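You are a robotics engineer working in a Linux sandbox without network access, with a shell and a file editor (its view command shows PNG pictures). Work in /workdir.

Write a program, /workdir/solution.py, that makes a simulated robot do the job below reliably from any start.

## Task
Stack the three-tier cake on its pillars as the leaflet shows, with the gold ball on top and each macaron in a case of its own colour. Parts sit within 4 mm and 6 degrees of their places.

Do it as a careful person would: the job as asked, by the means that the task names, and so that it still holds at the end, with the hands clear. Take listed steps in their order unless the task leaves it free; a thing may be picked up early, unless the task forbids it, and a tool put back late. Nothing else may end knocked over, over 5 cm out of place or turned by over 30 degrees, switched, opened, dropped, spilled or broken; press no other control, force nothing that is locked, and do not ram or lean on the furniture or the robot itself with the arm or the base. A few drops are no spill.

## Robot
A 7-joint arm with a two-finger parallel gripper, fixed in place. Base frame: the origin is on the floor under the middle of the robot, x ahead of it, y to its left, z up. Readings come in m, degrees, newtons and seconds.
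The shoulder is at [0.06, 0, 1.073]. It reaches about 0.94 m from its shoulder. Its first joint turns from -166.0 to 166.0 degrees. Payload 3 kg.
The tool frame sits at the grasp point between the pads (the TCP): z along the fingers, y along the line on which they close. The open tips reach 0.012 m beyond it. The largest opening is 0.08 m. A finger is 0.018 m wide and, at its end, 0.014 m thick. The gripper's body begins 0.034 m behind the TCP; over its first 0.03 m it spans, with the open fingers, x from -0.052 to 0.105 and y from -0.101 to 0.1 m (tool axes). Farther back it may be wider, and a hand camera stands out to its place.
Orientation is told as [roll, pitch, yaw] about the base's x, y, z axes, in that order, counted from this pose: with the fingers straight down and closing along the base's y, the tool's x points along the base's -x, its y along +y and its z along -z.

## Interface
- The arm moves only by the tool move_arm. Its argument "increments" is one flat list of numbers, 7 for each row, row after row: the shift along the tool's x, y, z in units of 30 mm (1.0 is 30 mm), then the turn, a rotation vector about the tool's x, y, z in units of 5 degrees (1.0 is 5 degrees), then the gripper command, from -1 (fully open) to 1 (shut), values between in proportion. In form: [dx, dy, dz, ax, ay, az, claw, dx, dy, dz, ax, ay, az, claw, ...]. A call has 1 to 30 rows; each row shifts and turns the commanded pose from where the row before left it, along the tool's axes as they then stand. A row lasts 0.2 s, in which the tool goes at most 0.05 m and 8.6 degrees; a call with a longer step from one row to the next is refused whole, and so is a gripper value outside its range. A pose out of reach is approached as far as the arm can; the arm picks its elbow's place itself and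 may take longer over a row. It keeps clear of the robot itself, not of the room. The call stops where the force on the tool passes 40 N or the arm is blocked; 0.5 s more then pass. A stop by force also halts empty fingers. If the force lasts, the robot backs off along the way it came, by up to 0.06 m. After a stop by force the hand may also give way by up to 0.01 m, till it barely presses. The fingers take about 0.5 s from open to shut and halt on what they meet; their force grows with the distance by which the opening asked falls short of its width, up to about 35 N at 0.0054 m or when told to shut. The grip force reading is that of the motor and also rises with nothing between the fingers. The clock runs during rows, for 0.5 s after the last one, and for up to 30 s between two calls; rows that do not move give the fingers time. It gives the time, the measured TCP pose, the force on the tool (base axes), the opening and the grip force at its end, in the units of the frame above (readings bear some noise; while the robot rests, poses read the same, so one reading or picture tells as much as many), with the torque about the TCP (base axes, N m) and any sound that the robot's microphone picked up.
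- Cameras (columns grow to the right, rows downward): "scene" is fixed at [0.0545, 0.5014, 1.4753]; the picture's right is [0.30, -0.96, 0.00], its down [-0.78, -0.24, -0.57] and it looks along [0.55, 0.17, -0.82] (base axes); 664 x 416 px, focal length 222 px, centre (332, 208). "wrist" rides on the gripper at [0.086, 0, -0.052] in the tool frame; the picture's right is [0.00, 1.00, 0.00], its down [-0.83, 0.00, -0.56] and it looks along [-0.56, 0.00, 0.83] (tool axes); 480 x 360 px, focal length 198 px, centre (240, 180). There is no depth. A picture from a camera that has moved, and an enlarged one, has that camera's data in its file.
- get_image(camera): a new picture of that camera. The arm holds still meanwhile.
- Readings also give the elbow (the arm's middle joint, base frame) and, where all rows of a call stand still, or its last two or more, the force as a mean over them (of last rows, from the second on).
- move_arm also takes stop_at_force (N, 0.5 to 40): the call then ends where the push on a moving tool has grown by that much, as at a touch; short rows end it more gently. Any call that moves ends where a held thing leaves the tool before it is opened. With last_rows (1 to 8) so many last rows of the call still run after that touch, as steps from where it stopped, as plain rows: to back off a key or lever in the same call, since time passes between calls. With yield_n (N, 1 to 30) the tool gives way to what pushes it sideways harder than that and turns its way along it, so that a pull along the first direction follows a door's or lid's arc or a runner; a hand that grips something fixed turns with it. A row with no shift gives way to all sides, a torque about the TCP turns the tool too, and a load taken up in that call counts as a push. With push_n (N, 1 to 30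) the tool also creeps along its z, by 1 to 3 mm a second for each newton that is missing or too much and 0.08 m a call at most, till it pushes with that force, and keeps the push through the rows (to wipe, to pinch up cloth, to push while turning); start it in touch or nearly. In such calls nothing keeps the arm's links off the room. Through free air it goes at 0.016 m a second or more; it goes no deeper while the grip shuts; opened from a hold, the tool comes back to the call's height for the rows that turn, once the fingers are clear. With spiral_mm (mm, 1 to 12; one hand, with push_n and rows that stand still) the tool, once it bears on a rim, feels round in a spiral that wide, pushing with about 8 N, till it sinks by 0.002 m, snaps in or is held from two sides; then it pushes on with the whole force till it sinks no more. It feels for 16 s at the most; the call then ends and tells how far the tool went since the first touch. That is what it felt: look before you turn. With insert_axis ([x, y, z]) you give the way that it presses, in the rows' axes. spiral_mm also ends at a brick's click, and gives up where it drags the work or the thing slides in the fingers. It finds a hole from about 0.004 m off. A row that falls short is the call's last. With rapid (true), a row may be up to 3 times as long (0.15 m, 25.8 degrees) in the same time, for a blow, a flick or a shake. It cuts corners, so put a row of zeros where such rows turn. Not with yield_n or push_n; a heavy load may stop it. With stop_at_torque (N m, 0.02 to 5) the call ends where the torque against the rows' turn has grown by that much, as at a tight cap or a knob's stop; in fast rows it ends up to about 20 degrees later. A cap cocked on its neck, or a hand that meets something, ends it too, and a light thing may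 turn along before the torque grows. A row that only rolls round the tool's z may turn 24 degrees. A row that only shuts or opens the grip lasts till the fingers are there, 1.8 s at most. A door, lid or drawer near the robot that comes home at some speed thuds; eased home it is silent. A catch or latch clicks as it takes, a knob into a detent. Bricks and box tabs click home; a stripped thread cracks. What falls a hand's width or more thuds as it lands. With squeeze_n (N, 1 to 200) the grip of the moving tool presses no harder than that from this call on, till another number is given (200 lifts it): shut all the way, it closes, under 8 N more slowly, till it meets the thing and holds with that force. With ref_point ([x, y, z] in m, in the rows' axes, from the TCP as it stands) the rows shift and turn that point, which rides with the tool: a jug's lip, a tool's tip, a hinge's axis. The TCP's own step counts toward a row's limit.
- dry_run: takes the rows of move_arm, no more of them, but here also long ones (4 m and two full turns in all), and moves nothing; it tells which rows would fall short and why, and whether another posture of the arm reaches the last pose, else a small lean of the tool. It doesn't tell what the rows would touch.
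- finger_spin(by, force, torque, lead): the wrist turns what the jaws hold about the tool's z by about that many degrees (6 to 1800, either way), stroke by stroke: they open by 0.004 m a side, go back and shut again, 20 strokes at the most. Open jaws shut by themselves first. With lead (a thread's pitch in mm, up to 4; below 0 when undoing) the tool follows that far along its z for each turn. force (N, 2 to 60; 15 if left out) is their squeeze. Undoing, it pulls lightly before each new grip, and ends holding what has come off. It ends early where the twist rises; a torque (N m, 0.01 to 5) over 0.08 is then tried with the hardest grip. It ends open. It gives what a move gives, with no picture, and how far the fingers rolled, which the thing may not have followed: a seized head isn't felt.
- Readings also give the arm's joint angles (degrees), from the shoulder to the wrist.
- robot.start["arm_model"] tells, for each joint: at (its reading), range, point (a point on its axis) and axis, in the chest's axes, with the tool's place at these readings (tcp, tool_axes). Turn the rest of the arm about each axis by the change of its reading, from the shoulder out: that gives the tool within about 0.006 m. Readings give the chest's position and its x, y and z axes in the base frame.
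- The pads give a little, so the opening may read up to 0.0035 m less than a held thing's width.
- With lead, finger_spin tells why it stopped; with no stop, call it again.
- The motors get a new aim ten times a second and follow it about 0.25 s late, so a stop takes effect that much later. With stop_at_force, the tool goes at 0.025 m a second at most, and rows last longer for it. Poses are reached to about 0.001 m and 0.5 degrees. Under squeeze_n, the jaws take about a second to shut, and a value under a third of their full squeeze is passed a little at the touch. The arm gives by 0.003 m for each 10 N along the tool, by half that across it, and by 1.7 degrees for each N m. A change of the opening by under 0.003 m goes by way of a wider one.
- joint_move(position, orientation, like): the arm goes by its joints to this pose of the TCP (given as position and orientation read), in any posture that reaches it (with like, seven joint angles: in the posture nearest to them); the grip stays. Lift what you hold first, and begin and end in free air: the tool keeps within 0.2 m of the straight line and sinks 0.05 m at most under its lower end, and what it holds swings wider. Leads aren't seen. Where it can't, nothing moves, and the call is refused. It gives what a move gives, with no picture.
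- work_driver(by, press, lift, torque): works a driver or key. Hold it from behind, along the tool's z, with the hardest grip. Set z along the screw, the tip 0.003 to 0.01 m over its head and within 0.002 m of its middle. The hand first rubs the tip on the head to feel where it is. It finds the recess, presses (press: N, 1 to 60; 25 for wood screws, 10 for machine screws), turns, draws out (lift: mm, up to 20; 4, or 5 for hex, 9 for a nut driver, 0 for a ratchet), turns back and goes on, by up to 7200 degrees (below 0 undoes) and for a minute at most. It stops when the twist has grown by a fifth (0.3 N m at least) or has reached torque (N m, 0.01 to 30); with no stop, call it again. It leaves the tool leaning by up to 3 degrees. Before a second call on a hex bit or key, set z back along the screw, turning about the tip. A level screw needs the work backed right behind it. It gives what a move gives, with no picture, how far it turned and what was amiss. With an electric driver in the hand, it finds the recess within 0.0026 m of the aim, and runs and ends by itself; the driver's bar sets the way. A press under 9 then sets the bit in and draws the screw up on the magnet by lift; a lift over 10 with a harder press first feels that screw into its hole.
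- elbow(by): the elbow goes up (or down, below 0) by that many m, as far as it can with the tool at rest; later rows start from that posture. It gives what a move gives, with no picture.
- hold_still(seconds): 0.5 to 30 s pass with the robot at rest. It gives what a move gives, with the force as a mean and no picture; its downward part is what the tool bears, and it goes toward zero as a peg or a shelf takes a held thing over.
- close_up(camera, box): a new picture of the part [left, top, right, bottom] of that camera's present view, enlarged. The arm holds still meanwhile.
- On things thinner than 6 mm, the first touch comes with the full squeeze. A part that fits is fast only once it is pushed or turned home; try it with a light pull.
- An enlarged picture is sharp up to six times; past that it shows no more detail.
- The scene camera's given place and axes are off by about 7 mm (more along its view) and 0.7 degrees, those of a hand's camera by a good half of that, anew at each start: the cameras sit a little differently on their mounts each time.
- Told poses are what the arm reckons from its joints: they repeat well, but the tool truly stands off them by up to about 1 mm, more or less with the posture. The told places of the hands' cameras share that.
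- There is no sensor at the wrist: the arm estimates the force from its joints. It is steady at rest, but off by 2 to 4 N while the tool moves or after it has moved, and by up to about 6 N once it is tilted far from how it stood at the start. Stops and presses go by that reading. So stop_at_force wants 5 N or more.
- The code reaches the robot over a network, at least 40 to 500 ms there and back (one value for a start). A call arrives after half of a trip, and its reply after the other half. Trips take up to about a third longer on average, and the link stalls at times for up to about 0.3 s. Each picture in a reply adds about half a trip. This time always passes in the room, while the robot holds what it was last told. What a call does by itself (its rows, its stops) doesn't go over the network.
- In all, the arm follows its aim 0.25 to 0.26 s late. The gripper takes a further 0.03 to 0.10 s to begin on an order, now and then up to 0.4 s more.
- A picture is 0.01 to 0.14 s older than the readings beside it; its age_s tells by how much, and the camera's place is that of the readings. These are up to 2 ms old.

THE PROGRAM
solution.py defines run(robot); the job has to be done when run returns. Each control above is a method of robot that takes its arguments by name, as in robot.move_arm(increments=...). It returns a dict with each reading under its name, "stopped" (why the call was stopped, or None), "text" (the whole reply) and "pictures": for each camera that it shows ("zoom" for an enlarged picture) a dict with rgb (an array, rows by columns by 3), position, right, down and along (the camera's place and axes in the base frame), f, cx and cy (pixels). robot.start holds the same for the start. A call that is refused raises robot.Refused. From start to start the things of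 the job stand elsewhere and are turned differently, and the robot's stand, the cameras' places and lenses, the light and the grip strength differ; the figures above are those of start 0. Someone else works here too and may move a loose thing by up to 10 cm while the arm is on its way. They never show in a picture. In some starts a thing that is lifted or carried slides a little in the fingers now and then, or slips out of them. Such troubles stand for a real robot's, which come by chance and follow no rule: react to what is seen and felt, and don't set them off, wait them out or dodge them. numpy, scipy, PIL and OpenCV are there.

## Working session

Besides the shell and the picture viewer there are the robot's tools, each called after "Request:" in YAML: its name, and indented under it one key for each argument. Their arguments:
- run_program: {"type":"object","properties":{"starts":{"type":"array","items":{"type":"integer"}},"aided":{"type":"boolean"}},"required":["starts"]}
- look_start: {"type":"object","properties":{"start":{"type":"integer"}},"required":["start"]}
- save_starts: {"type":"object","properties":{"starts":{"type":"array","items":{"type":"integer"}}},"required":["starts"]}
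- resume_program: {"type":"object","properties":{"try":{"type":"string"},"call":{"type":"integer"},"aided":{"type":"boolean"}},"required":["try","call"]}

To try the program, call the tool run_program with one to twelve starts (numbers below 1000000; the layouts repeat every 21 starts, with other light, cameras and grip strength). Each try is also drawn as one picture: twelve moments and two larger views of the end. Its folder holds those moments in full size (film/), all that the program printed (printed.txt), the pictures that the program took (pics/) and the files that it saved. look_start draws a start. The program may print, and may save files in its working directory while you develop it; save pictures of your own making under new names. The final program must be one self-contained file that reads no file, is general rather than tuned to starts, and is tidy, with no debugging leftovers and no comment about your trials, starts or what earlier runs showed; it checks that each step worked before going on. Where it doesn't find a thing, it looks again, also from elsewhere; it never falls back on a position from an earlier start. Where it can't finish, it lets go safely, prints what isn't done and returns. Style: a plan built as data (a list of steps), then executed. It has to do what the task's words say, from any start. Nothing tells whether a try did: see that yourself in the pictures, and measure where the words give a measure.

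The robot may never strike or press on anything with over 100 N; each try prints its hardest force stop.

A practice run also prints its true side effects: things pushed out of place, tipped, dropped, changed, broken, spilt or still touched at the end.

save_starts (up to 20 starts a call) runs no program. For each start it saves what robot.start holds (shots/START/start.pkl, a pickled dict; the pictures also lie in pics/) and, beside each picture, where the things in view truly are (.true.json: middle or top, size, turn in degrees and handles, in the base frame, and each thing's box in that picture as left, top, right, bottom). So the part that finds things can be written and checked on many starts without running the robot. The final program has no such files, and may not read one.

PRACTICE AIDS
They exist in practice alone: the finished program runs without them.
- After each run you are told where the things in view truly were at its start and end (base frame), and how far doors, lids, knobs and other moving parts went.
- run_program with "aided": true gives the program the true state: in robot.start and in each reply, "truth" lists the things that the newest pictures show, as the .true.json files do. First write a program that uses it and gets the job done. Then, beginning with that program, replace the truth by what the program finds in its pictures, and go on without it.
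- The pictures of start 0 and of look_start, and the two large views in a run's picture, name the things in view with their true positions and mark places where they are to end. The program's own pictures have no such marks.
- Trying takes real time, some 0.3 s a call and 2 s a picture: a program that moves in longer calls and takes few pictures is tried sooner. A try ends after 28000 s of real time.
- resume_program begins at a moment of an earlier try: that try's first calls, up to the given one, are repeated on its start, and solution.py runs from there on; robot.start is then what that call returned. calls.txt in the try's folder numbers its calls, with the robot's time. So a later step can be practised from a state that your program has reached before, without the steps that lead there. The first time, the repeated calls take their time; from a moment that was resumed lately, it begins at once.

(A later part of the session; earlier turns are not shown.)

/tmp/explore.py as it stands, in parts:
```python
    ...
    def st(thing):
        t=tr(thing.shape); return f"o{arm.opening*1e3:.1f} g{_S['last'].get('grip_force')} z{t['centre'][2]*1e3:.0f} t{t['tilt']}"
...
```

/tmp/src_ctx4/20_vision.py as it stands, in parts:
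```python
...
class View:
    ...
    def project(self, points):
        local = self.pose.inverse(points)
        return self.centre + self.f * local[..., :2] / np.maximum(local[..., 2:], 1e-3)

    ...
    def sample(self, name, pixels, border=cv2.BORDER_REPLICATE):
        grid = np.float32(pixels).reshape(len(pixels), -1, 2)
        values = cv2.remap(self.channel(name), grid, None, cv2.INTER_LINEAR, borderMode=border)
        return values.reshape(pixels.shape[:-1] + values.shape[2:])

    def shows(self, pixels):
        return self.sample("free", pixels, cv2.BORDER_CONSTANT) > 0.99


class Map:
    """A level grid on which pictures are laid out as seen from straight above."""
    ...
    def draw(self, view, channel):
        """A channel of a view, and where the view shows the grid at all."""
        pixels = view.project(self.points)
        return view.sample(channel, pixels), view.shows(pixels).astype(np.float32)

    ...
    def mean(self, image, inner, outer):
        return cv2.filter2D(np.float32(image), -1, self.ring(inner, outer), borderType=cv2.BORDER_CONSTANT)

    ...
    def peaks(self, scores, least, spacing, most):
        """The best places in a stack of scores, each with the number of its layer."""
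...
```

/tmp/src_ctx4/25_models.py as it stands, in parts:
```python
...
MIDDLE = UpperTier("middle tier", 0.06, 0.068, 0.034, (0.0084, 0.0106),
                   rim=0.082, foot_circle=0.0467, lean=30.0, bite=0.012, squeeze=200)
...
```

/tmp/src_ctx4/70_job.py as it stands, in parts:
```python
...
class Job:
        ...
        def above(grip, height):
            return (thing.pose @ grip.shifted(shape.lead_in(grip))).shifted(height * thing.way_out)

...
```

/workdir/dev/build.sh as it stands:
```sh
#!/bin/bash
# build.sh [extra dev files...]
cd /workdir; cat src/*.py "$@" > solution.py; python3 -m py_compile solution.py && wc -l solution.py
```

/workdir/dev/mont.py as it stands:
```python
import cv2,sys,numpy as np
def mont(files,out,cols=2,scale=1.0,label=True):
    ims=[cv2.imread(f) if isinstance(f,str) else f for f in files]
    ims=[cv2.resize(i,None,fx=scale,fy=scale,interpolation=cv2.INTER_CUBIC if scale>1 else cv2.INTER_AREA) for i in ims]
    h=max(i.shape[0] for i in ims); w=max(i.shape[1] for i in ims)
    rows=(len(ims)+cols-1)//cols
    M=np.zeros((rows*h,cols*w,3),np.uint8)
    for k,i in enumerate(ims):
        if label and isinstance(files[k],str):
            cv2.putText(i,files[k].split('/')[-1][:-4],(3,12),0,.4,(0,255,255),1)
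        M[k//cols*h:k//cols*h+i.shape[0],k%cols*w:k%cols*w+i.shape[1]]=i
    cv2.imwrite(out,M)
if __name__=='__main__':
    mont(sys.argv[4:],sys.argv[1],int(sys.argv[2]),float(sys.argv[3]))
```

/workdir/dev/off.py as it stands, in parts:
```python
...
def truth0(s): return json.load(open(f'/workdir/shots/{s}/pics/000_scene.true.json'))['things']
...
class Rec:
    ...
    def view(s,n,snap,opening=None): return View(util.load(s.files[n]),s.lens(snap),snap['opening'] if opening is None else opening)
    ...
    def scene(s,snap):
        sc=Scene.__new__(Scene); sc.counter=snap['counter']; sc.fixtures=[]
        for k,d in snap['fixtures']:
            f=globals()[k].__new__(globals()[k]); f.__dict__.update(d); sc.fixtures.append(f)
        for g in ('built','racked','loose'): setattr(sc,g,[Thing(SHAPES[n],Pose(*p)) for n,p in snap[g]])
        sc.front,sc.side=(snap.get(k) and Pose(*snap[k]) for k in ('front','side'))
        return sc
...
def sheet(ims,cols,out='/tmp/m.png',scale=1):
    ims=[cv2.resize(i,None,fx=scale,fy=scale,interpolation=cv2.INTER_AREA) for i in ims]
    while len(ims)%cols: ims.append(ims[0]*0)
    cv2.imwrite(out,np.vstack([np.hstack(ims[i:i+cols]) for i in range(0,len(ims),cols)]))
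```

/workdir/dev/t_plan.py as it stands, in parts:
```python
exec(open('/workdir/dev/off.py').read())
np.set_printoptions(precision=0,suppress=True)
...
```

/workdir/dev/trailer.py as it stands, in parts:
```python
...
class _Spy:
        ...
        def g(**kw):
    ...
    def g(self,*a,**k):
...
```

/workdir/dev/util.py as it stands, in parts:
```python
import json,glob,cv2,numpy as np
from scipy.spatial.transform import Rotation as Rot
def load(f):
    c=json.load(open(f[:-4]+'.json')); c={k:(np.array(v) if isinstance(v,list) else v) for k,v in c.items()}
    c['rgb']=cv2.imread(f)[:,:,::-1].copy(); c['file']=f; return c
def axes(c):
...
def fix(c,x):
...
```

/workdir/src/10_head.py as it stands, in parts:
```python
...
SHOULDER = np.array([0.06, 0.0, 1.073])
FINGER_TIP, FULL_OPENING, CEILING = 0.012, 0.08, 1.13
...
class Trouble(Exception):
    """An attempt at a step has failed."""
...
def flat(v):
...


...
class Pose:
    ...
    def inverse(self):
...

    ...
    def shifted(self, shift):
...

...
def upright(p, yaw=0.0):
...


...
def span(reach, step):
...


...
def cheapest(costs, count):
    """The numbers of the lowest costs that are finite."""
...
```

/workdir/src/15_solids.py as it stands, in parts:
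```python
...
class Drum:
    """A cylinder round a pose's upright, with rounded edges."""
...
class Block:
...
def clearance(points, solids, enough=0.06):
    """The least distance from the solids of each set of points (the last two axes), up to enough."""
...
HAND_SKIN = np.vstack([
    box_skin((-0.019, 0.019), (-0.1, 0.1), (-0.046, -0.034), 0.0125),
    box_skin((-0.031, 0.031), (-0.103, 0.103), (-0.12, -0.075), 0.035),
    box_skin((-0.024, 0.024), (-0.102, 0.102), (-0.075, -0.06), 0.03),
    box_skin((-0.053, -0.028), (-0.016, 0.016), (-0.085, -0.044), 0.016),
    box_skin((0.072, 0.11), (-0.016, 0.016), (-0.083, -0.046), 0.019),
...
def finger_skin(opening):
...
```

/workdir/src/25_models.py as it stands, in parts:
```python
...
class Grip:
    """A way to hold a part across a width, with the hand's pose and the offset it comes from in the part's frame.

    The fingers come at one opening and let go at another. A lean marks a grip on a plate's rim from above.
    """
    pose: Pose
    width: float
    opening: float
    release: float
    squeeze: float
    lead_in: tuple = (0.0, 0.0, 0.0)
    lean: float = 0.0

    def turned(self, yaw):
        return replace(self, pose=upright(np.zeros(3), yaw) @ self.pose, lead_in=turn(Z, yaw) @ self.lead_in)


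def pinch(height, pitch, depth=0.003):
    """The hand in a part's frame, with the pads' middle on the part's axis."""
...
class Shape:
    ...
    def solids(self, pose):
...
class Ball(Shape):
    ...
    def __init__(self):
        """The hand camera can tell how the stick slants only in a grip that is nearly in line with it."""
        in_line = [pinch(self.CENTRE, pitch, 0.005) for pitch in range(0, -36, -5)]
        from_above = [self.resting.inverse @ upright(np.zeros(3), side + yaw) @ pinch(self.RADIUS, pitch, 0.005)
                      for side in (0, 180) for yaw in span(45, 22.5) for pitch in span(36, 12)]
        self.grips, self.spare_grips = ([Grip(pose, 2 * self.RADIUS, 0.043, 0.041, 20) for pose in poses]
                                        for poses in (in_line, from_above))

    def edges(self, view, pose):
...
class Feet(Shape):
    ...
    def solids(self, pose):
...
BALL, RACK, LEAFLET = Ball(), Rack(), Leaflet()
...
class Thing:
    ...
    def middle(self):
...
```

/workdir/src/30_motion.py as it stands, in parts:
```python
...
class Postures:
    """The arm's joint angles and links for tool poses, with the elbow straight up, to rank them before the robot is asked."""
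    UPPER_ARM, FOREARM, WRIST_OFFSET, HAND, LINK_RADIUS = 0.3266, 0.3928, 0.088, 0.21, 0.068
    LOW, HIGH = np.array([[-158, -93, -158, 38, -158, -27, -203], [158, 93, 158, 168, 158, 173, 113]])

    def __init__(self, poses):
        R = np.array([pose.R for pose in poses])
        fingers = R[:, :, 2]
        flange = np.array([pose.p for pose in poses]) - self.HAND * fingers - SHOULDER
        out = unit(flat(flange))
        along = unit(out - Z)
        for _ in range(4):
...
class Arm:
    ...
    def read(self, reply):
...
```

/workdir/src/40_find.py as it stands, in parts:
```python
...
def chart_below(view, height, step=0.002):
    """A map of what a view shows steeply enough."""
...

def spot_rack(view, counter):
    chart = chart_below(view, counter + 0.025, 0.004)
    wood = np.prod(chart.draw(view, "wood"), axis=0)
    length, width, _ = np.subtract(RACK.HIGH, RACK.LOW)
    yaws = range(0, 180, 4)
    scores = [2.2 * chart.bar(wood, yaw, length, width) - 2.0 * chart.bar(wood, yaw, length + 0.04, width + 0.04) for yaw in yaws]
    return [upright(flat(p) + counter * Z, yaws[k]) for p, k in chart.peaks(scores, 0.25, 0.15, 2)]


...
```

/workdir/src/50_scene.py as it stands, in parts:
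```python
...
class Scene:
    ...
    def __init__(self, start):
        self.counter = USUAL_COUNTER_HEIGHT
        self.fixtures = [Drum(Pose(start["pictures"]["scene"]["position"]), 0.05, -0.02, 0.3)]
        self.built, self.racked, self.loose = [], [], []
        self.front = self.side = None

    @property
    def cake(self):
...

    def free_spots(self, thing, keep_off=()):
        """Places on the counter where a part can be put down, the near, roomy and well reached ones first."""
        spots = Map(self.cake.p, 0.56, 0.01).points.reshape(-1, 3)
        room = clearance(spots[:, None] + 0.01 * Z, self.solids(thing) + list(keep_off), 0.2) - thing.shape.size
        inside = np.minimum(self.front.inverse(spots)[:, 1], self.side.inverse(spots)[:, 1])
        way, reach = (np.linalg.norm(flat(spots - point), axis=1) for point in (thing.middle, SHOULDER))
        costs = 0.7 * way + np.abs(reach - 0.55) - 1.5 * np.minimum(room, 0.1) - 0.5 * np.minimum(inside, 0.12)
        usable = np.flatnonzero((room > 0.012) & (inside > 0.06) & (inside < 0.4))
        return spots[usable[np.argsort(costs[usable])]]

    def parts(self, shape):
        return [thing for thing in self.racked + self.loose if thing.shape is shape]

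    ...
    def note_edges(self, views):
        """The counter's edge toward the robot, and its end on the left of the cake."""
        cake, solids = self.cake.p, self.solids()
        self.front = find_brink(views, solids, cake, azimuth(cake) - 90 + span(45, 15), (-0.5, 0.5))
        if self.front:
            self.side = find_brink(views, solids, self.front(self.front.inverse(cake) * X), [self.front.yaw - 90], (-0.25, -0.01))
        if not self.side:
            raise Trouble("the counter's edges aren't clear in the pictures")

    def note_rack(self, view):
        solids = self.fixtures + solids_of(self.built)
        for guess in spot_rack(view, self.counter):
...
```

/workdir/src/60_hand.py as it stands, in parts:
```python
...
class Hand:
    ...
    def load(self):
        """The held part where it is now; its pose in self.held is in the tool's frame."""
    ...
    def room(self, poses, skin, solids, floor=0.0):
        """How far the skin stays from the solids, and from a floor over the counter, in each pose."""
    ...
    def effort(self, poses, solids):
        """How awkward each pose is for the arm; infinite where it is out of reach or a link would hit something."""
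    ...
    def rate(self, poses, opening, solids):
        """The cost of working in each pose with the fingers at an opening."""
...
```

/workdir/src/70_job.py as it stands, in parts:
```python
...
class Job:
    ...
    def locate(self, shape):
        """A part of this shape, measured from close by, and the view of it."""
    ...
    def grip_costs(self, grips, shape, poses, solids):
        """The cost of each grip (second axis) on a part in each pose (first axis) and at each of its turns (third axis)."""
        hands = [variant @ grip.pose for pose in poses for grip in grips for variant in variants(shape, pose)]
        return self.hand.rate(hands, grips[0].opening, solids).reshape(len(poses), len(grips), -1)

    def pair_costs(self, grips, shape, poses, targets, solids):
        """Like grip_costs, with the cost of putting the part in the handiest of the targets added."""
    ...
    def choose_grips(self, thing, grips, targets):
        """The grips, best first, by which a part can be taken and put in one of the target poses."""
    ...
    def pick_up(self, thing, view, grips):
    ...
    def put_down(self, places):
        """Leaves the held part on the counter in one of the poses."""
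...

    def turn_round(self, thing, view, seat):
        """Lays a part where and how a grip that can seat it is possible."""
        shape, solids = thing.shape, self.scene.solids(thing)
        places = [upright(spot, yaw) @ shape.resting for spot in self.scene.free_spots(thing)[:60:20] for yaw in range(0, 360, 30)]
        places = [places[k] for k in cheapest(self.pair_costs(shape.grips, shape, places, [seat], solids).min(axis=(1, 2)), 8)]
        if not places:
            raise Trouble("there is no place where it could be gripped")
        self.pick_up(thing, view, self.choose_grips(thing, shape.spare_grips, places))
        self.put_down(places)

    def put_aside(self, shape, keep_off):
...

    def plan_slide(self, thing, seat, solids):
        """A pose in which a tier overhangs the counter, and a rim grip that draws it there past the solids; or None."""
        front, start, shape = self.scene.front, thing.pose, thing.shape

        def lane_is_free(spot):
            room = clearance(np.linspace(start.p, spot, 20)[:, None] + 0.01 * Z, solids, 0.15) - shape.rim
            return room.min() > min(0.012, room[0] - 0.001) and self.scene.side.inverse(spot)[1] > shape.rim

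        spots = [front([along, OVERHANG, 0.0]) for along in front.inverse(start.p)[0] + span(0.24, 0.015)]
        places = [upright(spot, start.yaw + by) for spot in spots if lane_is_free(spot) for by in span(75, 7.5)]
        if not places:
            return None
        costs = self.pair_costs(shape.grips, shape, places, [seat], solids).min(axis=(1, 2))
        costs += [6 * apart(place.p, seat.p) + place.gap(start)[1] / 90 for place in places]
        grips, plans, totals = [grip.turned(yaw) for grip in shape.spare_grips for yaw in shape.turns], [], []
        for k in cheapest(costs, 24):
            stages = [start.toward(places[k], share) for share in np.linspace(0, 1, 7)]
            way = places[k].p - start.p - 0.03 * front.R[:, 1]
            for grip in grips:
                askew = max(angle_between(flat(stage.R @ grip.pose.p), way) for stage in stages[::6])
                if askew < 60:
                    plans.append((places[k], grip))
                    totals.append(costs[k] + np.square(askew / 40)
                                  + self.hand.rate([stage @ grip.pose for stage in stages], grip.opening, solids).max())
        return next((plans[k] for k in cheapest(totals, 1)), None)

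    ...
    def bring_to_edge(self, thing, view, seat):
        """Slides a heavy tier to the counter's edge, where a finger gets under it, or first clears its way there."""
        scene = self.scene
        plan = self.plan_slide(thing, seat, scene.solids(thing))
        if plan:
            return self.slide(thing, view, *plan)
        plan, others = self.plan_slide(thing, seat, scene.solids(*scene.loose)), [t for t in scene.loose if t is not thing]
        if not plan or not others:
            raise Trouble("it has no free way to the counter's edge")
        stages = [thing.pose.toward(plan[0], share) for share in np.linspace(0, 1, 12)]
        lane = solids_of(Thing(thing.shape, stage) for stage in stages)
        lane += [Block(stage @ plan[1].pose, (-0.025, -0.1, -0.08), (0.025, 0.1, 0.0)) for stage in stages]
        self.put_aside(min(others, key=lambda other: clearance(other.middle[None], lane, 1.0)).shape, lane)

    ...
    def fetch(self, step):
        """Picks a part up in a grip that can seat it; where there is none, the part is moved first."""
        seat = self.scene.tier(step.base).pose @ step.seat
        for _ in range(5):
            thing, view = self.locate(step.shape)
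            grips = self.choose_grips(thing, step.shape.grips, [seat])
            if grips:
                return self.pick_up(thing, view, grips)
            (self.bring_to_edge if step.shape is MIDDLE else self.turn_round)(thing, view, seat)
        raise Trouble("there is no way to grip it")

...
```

View /tmp/m.png

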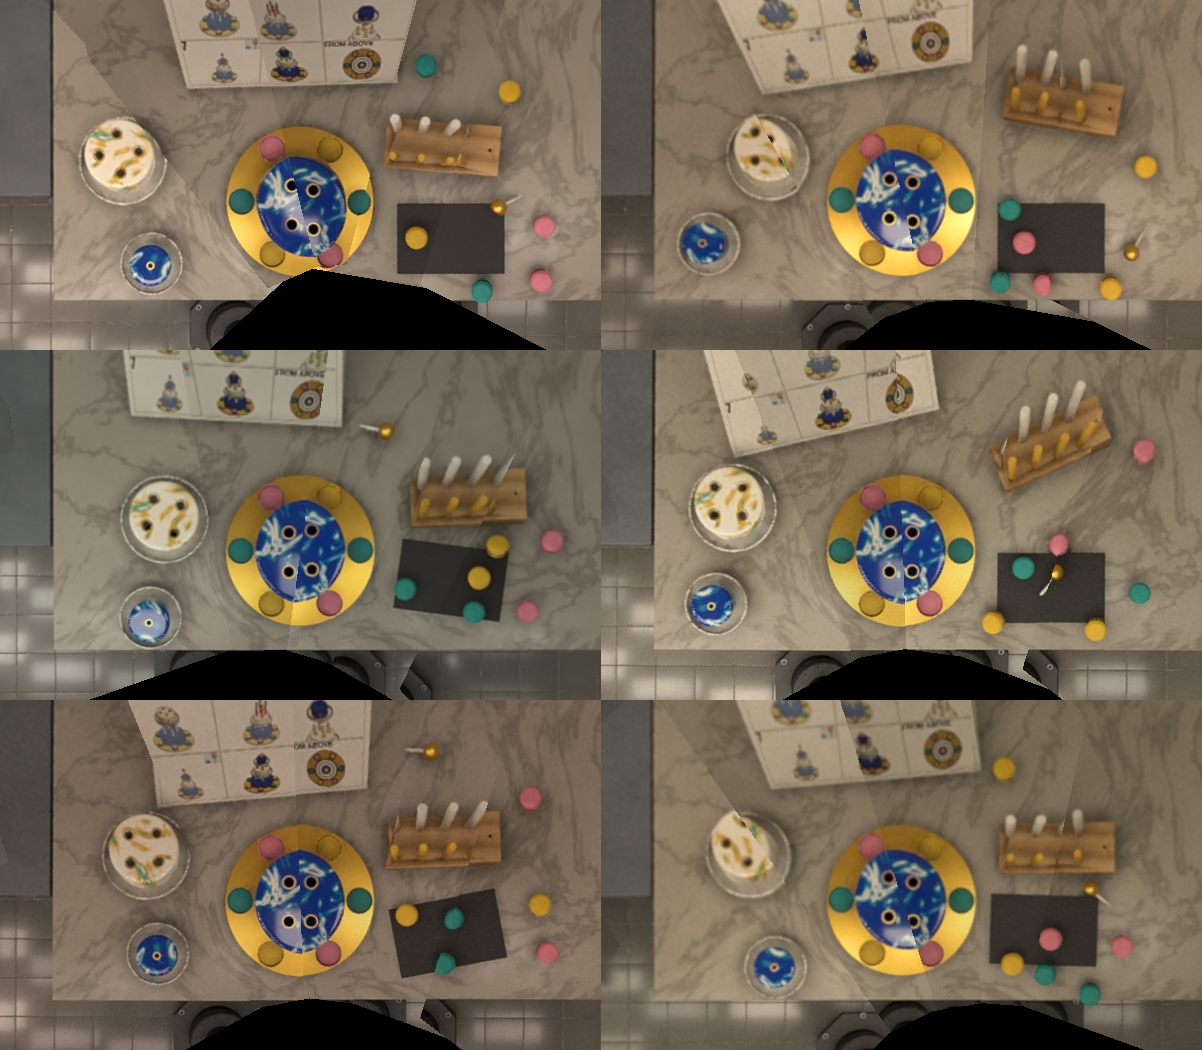

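```bash
cd /workdir && python3 - <<'E'
import re
def sub(f,a,b):
    s=open(f).read(); assert s.count(a)==1,(f,a,s.count(a)); open(f,'w').write(s.replace(a,b))
sub('src/25_models.py','''    The fingers come at one opening and let go at another. A lean marks a grip on a plate's rim from above.
''','''    The fingers come at one opening and let go at another. A lean marks a grip on a plate's rim from above,
    and a risk one that is only taken where the others are awkward.
''')
sub('src/25_models.py','''    lean: float = 0.0

    def turned''','''    lean: float = 0.0
    risk: float = 0.0

    def turned''')
sub('src/25_models.py','''        in_line = [pinch(self.CENTRE, pitch, 0.005) for pitch in range(0, -36, -5)]
        from_above = [self.resting.inverse @ upright(np.zeros(3), side + yaw) @ pinch(self.RADIUS, pitch, 0.005)
                      for side in (0, 180) for yaw in span(45, 22.5) for pitch in span(36, 12)]
        self.grips, self.spare_grips = ([Grip(pose, 2 * self.RADIUS, 0.043, 0.041, 20) for pose in poses]
                                        for poses in (in_line, from_above))
''','''        self.grips = [self.grip(pinch(self.CENTRE, pitch, 0.005)) for pitch in range(0, -36, -5)]
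        self.spare_grips = []
        for yaw, pitch in itertools.product(range(0, 360, 15), (-28, -14, 0, 14, 28, 42)):
            for depth, risk in ((0.005, 0.0), (0.008, 2.0)):
                pose = self.resting.inverse @ upright(np.zeros(3), yaw) @ pinch(self.RADIUS, pitch, depth)
                if clearance(np.outer(np.linspace(0.0, 0.04, 21), Z), finger_solids(pose, 2 * self.RADIUS)) > self.STICK + 0.0005:
                    self.spare_grips.append(self.grip(pose, risk))
                    break

    def grip(self, pose, risk=0.0):
        return Grip(pose, 2 * self.RADIUS, 0.043, 0.041, 20, risk=risk)
''')
open('src/15_solids.py','a').write('''

def finger_solids(pose, opening):
    return [Block(pose @ upright(np.zeros(3), side), (-0.009, opening / 2, -0.034), (0.009, opening / 2 + 0.02, FINGER_TIP))
            for side in (0, 180)]
''')
sub('src/70_job.py','''        return self.hand.rate(hands, grips[0].opening, solids).reshape(len(poses), len(grips), -1)
''','''        return self.hand.rate(hands, grips[0].opening, solids).reshape(len(poses), len(grips), -1) + [[grip.risk] for grip in grips]
''')
sub('src/40_find.py','''def spot_rack(view, counter):''','''def spot_slate(view, counter):
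    """Points of the counter that something flat and dark covers."""
    chart = chart_below(view, counter, 0.01)
    light, shown = chart.draw(view, "light")
    return chart.points[chart.mean((light < -0.4) * shown * (chart.draw(view, "blue")[0] < 0.3), 0, 0.025) > 0.8]


def spot_rack(view, counter):''')
sub('src/50_scene.py','''        self.front = self.side = None
''','''        self.front = self.side = None
        self.covered = []
''')
sub('src/50_scene.py','''self.solids(thing) + list(keep_off), 0.2)''','''self.solids(thing) + self.covered + list(keep_off), 0.2)''')
sub('src/50_scene.py','''        """The counter's edge toward the robot, and its end on the left of the cake."""''','''        """The counter's edge toward the robot, its end on the left of the cake, and where it is covered."""''')
sub('src/50_scene.py','''            raise Trouble("the counter's edges aren't clear in the pictures")
''','''            raise Trouble("the counter's edges aren't clear in the pictures")
        dark = np.unique(np.round(np.vstack([spot_slate(view, self.counter) for view in views]) / 0.02), axis=0) * 0.02
        self.covered = [Drum(Pose(p), 0.02, -0.02, 0.02) for p in dark if min(e.inverse(p)[1] for e in (self.front, self.side)) > 0.02]
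''')
sub('dev/off.py',"sc.fixtures=[]","sc.fixtures=[]; sc.covered=[]")
E
cat > /tmp/t3.py <<'E'
exec(open('/workdir/dev/off.py').read())
print(len(BALL.spare_grips),sum(g.risk>0 for g in BALL.spare_grips))
ims=[]
for s in range(10):
    R=Rec(f'runs/012_start{s}'); it=[i for i in R.items if i['name']=='survey'][0]; sn=it['after']; sc=R.scene(sn); cake=sc.cake
    V=[R.view(n,sn) for n in range(sn['pic']-4,sn['pic']+1)]
    sc.note_edges(V)
    m=Map(np.zeros(3),0.6,0.003); m.points=upright(cake.p,-45)(m.points[::-1][70:300])
    acc=np.zeros(m.points.shape,np.float32); best=np.full(m.points.shape[:2],9.)
    for v in V:
        px=v.project(m.points); v.channels['rgb']=v.rgb
        im=v.sample('rgb',px); sh=v.shows(px)
        d=np.linalg.norm(flat(m.points-v.pose.p),axis=2)+9*(~sh)
        acc[d<best]=im[d<best]; best=np.minimum(best,d)
    c=clearance(m.points[:,:,None],sc.covered)
    acc[np.abs(c)<.002]=(255,0,0)
    ims.append(np.uint8(acc[:,:,::-1]))
sheet(ims,3)
E
python3 /tmp/t3.py; python3 dev/t_plan.py
```

```text
90 6
0 mid [-350.   69.] top [-297. -124.] grips 6 top ->[-198.  113.] drag -93 to [-290. -154.] turn -8 q [133. -60.  22.] grips 4 3
   ball [396. -14.] grips 6 gold->[552. -85.] grips 3 1
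1 mid [-263.   79.] top [-378.  -88.] grips 6 top ->[-424. -127.] drag -99 to [-264. -153.] turn 8 q [132. -79.  16.] grips 2 2
   ball [ 458. -101.] grips 6 gold->[ 495. -127.] grips 3 1
2 mid [-284.   54.] top [-254. -131.] grips 6 top ->[-389. -134.] drag -82 to [-223. -154.] turn -15 q [129. -56.  23.] grips 4 2
   ball [218.  35.] grips 6 gold->[580. -99.] grips 3 1
3 mid [-272.   58.] top [-298. -128.] grips 6 top ->[-431.   78.] drag -137 to [-347. -154.] turn 15 q [140. -63.  23.] grips 2 2
   ball [168. 230.] grips 4 gold->[-304.   -7.] grips 3 1
4 mid [-334.   80.] top [-365. -103.] grips 5 top ->[-184.  127.] drag -102 to [-305. -153.] turn 8 q [137. -95.  14.] grips 2 2
   ball [312. -44.] grips 3 0
5 mid [-331.   64.] top [-331. -122.] grips 6 top ->[ 573. -134.] drag -93 to [-256. -154.] turn 0 q [138. -81.  17.] grips 2 3
   ball [349.  19.] grips 6 gold->[509. -85.] grips 3 1
6 mid [-259.   69.] top [-355. -106.] grips 6 top ->[-431.   35.] drag -121 to [-319. -153.] turn 8 q [135. -58.  23.] grips 2 3
   ball [326. 233.] grips 6 gold->[ 573. -120.] grips 3 1
7 mid [-308.   85.] top [-286. -101.] grips 0 top ->[-375.  233.] drag -120 to [-293. -154.] turn 8 q [138. -65.  21.] grips 2 3
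   ball [259. 290.] grips 0 gold->[-311.  -99.] grips 3 2
8 mid [-342.   79.] top [-295.  -95.] grips 6 top ->[-184.  127.] drag -102 to [-237. -154.] turn 8 q [140. -84.  17.] grips 2 3
   ball [323. 247.] grips 6 gold->[544.   7.] grips 3 1
9 mid [-298.   80.] top [-250. -135.] grips 6 top ->[ 544. -134.] drag -98 to [-283. -155.] turn 0 q [124. -52.  23.] grips 4 3
   ball [378.  22.] grips 6 gold->[566. -99.] grips 2 1
```

View /tmp/m.png

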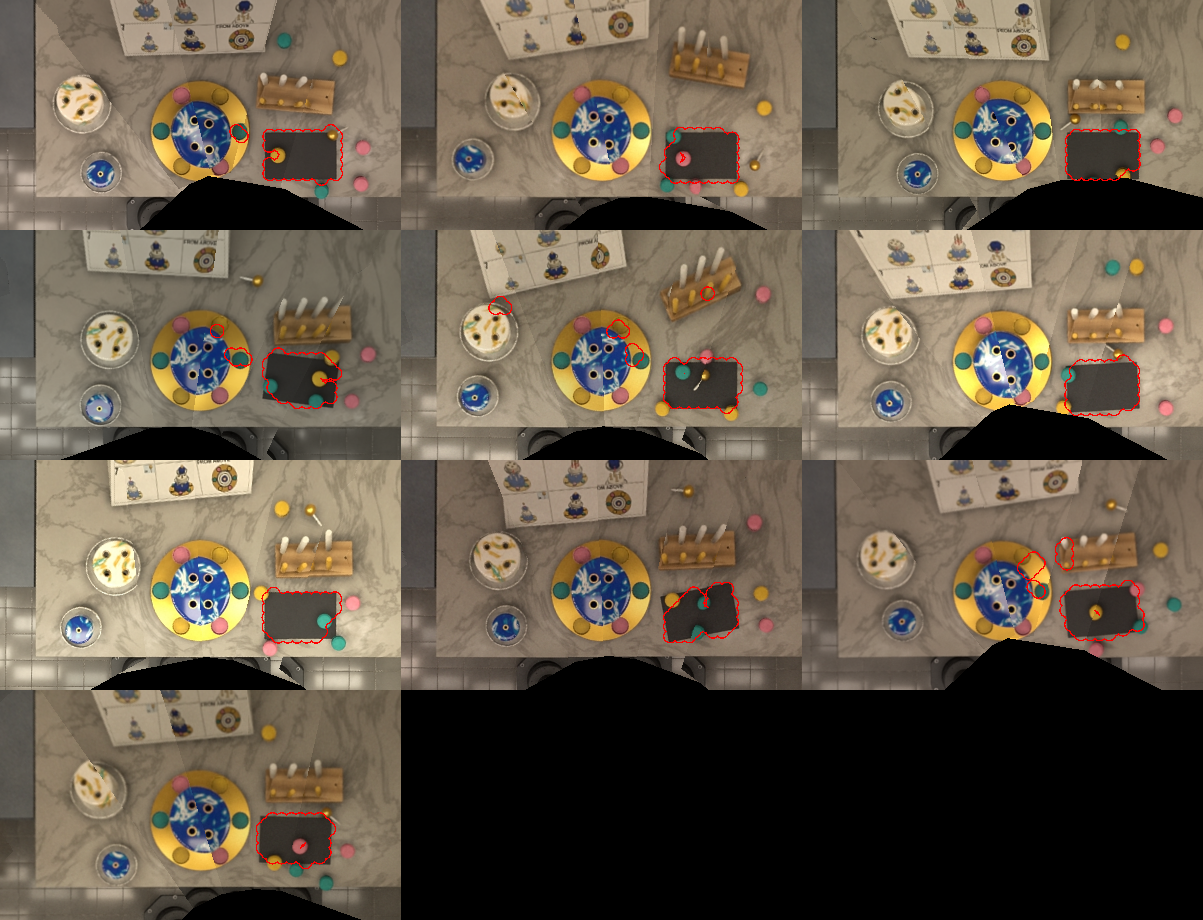

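```bash
cd /workdir && cat > /tmp/t4.py <<'E'
exec(open('/workdir/dev/off.py').read())
np.set_printoptions(precision=0,suppress=True)
class RB:
    def __init__(s,st): s.start=st
s=7
R=Rec(f'runs/012_start{s}'); it=[i for i in R.items if i['name']=='survey'][0]; sn=it['after']; sc=R.scene(sn); cake=sc.cake
job=Job(RB(pickle.load(open(f'shots/{s}/start.pkl','rb')))); job.scene=job.hand.scene=sc
sc.racked=sc.racked[:1]; b=sc.parts(BALL)[0]; sc.loose=[b]
print(b.middle*1e3,b.pose.lean,[t for t in truth0(7) if 'ball' in t['name']])
for g in BALL.spare_grips:
    h=b.pose@g.pose; P=Postures([h])
    if P.angles[0,3]>31.5: print(P.angles[0],h.axis*100,g.risk,job.hand.room([h],HAND_SKIN,sc.solids(b))*1e3,job.hand.room([h],finger_skin(.043),sc.solids(b))*1e3,job.hand.effort([h],sc.solids(b)))
E
python3 /tmp/t4.py; python3 -c "
import pickle;st=pickle.load(open('/workdir/shots/7/start.pkl','rb'));print(st['arm_model'])"
```

```text
[819. 424. 756.] 75.46002146511206 [{'name': 'chocolate ball', 'centre': [0.807, 0.439, 0.751], 'size': [0.032, 0.032, 0.072], 'yaw': 26.0, 'tilt': 76, 'foot_top_z': [0.724, 0.777]}]
[ 28.  83.   0.  35.  20.  38. -43.] [ 26.  39. -88.] 2.0 [0.] [7.] [inf]
[  28.   83.    0.   35.   20.   38. -223.] [ 26.  39. -88.] 2.0 [33.] [7.] [inf]
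[ 29.  76.   0.  52.  46.  22. 115.] [ 37.  55. -74.] 2.0 [18.] [5.] [inf]
[ 26.  84.   0.  37.  47.  39. 102.] [ 21.  63. -75.] 0.0 [16.] [3.] [inf]
{'at': [77.32, -23.42, 1.39, 141.05, 0.61, 62.34, 78.26], 'range': [[-164.0, 164.0], [-99.0, 99.0], [-164.0, 164.0], [6.0, 174.0], [-164.0, 164.0], [-33.0, 179.0], [-209.0, 119.0]], 'point': [[0.06, 0.0, 0.0], [0.06, 0.0, 0.0], [0.0324, -0.1226, 0.29], [0.0471, -0.0483, 0.3227], [0.1229, 0.3225, 0.2178], [0.1229, 0.3225, 0.2178], [0.1408, 0.4087, 0.1108]], 'axis': [[0.0, 0.0, 1.0], [-0.9756, 0.2195, 0.0], [-0.0873, -0.3878, 0.9176], [-0.9802, 0.1978, -0.0096], [0.1796, 0.8676, -0.4637], [-0.9793, 0.2027, -0.0002], [0.0003, 0.0005, -1.0]], 'slides': [False, False, False, False, False, False, False], 'tcp': [0.1408, 0.4088, 0.0108], 'tool_axes': [[-1.0, -0.0009, -0.0003], [-0.0009, 1.0, 0.0005], [0.0003, 0.0005, -1.0]]}
```

```bash
cd /workdir && cat > dev/ed.py <<'E'
def sub(f,a,b):
    import glob
    f=glob.glob(f'/workdir/src/{f}*')[0] if f[0].isdigit() else '/workdir/'+f
    s=open(f).read(); assert s.count(a)==1,(f,a,s.count(a)); open(f,'w').write(s.replace(a,b))
def between(f,a,b,new):
    "replace from the start of a up to (not including) b"
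    import glob
    f=glob.glob(f'/workdir/src/{f}*')[0] if f[0].isdigit() else '/workdir/'+f
    s=open(f).read(); assert s.count(a)==1,(f,a,s.count(a)); i=s.index(a); j=s.index(b,i+1) if b else len(s)
    open(f,'w').write(s[:i]+new+s[j:])
E
python3 - <<'E'
exec(open('/workdir/dev/ed.py').read())
sub('30','[-158, -93, -158, 38, -158, -27, -203], [158, 93, 158, 168, 158, 173, 113]','[-158, -93, -158, 34, -158, -27, -205], [158, 93, 158, 168, 158, 173, 115]')
sub('25','range(0, 360, 15), (-28, -14, 0, 14, 28, 42))','range(0, 360, 10), (-26, -13, 0, 13, 26, 35, 44))')
between('50','    def free_spots','    def parts','''    def free_spots(self, thing, keep_off=()):
        """Some places on the counter, well apart, where a part can be put down; the near, roomy and well reached first."""
        chart = Map(self.cake.p, 0.6, 0.01)
        spots = chart.points
        room = clearance(spots[:, :, None] + 0.01 * Z, self.solids(thing) + self.covered + list(keep_off), 0.2) - thing.shape.size
        inside = np.minimum(self.front.inverse(spots)[..., 1], self.side.inverse(spots)[..., 1])
        way, reach = (np.linalg.norm(flat(spots - point), axis=2) for point in (thing.middle, SHOULDER))
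        scores = 2 - 0.4 * way - np.abs(reach - 0.55) + 4 * np.minimum(room, 0.07) + 2 * np.minimum(inside, 0.11)
        return [spot for spot, _ in chart.peaks([scores * (room > 0.012) * (inside > 0.06) * (inside < 0.4)], 0.0, 0.07, 5)]

''')
between('70','    def turn_round','    def plan_slide','''    def move_on_counter(self, thing, view, seat, turns, keep_off=()):
        """Puts a part down where, and turned so that, a grip that can seat it is possible."""
        shape, solids = thing.shape, self.scene.solids(thing)
        places = [upright(spot, yaw) @ shape.resting for spot in self.scene.free_spots(thing, keep_off) for yaw in turns]
        costs = self.pair_costs(shape.grips, shape, places, [seat], solids).min(axis=(1, 2)) + np.linspace(0, 1, len(places))
        places = [places[k] for k in cheapest(costs, 8)]
        if not places:
            raise Trouble(f"there is no room to put the {shape.name} down")
        self.pick_up(thing, view, self.choose_grips(thing, shape.spare_grips, places))
        self.put_down(places)

''')
sub('70','''        self.put_aside(min(others, key=lambda other: clearance(other.middle[None], lane, 1.0)).shape, lane)''','''        other, view = self.locate(min(others, key=lambda other: clearance(other.middle[None], lane, 1.0)).shape)
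        self.move_on_counter(other, view, seat.shifted(0.1 * Z), [other.pose.yaw], lane)''')
sub('70','''            (self.bring_to_edge if step.shape is MIDDLE else self.turn_round)(thing, view, seat)
''','''            if step.shape is MIDDLE:
                self.bring_to_edge(thing, view, seat)
            else:
                self.move_on_counter(thing, view, seat, range(0, 360, 30))
''')
E
python3 dev/t_plan.py
```

```text
0 mid [-350.   69.] top [-297. -124.] grips 6 top ->[552. -85.] drag -93 to [-275. -154.] turn -8 q [135. -64.  21.] grips 4 3
   ball [396. -14.] grips 6 gold->[552. -85.] grips 3 2
1 mid [-263.   79.] top [-378.  -88.] grips 6 top ->[-431. -134.] drag -99 to [-264. -153.] turn 8 q [132. -79.  16.] grips 2 3
   ball [ 458. -101.] grips 6 gold->[544. -92.] grips 2 2
2 mid [-284.   54.] top [-254. -131.] grips 6 top ->[552. -57.] drag -82 to [-208. -154.] turn -15 q [131. -60.  22.] grips 4 2
   ball [218.  35.] grips 6 gold->[544. -49.] grips 3 2
3 mid [-272.   58.] top [-298. -128.] grips 6 top ->[-424.  184.] drag -137 to [-347. -154.] turn 15 q [140. -63.  23.] grips 2 2
   ball [168. 230.] grips 5 gold->[-276.  -35.] grips 3 3
4 mid [-334.   80.] top [-365. -103.] grips 6 top ->[559. -92.] drag -102 to [-305. -153.] turn 8 q [137. -95.  14.] grips 2 3
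   ball [312. -44.] grips 3 0
5 mid [-331.   64.] top [-331. -122.] grips 6 top ->[544. -92.] drag -93 to [-256. -154.] turn 0 q [138. -81.  17.] grips 2 3
   ball [349.  19.] grips 6 gold->[544. -78.] grips 3 2
6 mid [-259.   69.] top [-355. -106.] grips 6 top ->[552. -85.] drag -121 to [-319. -153.] turn 8 q [135. -58.  23.] grips 2 3
   ball [326. 233.] grips 6 gold->[-269.  -85.] grips 3 3
7 mid [-308.   85.] top [-286. -101.] grips 6 top ->[544. -92.] drag -120 to [-293. -154.] turn 8 q [138. -65.  21.] grips 2 3
   ball [259. 290.] grips 3 gold->[-269.  -85.] grips 3 3
8 mid [-342.   79.] top [-295.  -95.] grips 6 top ->[559. -78.] drag -102 to [-237. -154.] turn 8 q [140. -84.  17.] grips 2 3
   ball [323. 247.] grips 6 gold->[559. -78.] grips 2 2
9 mid [-298.   80.] top [-250. -135.] grips 6 top ->[530. -92.] drag -98 to [-283. -155.] turn 0 q [124. -52.  23.] grips 4 3
   ball [378.  22.] grips 6 gold->[523. -85.] grips 3 3
```

```bash
cd /workdir && cat > /tmp/t5.py <<'E'
exec(open('/workdir/dev/off.py').read())
np.set_printoptions(precision=0,suppress=True)
for s in range(10):
    R=Rec(f'runs/012_start{s}'); it=[i for i in R.items if i['name']=='survey'][0]; sn=it['after']; sc=R.scene(sn); cake=sc.cake
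    C=upright(cake.p,-45).inverse
    seen={}
    for T in R.truth+[truth0(s)]:
        for t in T:
            if not any(k in t['name'] for k in ('macaron','pillar','tier','ball')): seen[(t['name'],tuple(np.round(t['centre'],1)))]=t
    print(s,[(t['name'],(C(np.array(t['centre']))[:2]*1e3).round().tolist(),[int(x*1e3) for x in t['size']]) for t in seen.values()])
E
python3 /tmp/t5.py; dev/build.sh dev/trailer.py
```

```text
0 []
1 []
2 []
3 []
4 []
5 []
6 []
7 []
8 []
9 []
1910 solution.py
```

```bash
cd /workdir && cat > /tmp/t5.py <<'E'
exec(open('/workdir/dev/off.py').read())
ims=[]
for s in (0,3,5,9):
    R=Rec(f'runs/012_start{s}'); it=[i for i in R.items if i['name']=='survey'][0]; sn=it['after']; sc=R.scene(sn); cake=sc.cake
    V=[R.view(n,sn) for n in range(sn['pic']-4,sn['pic']+1)]
    m=Map(np.zeros(3),0.9,0.003); m.points=upright(cake.p,-45)(m.points[::-1][140:390])
    acc=np.zeros(m.points.shape,np.float32); best=np.full(m.points.shape[:2],9.)
    for v in V:
        px=v.project(m.points); v.channels['rgb']=v.rgb
        im=v.sample('rgb',px); sh=v.shows(px)
        d=np.linalg.norm(flat(m.points-v.pose.p),axis=2)+9*(~sh)
        acc[d<best]=im[d<best]; best=np.minimum(best,d)
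    ims.append(np.uint8(acc[:,:,::-1]))
sheet(ims,2)
E
python3 /tmp/t5.py
```

```text
(no output)
```

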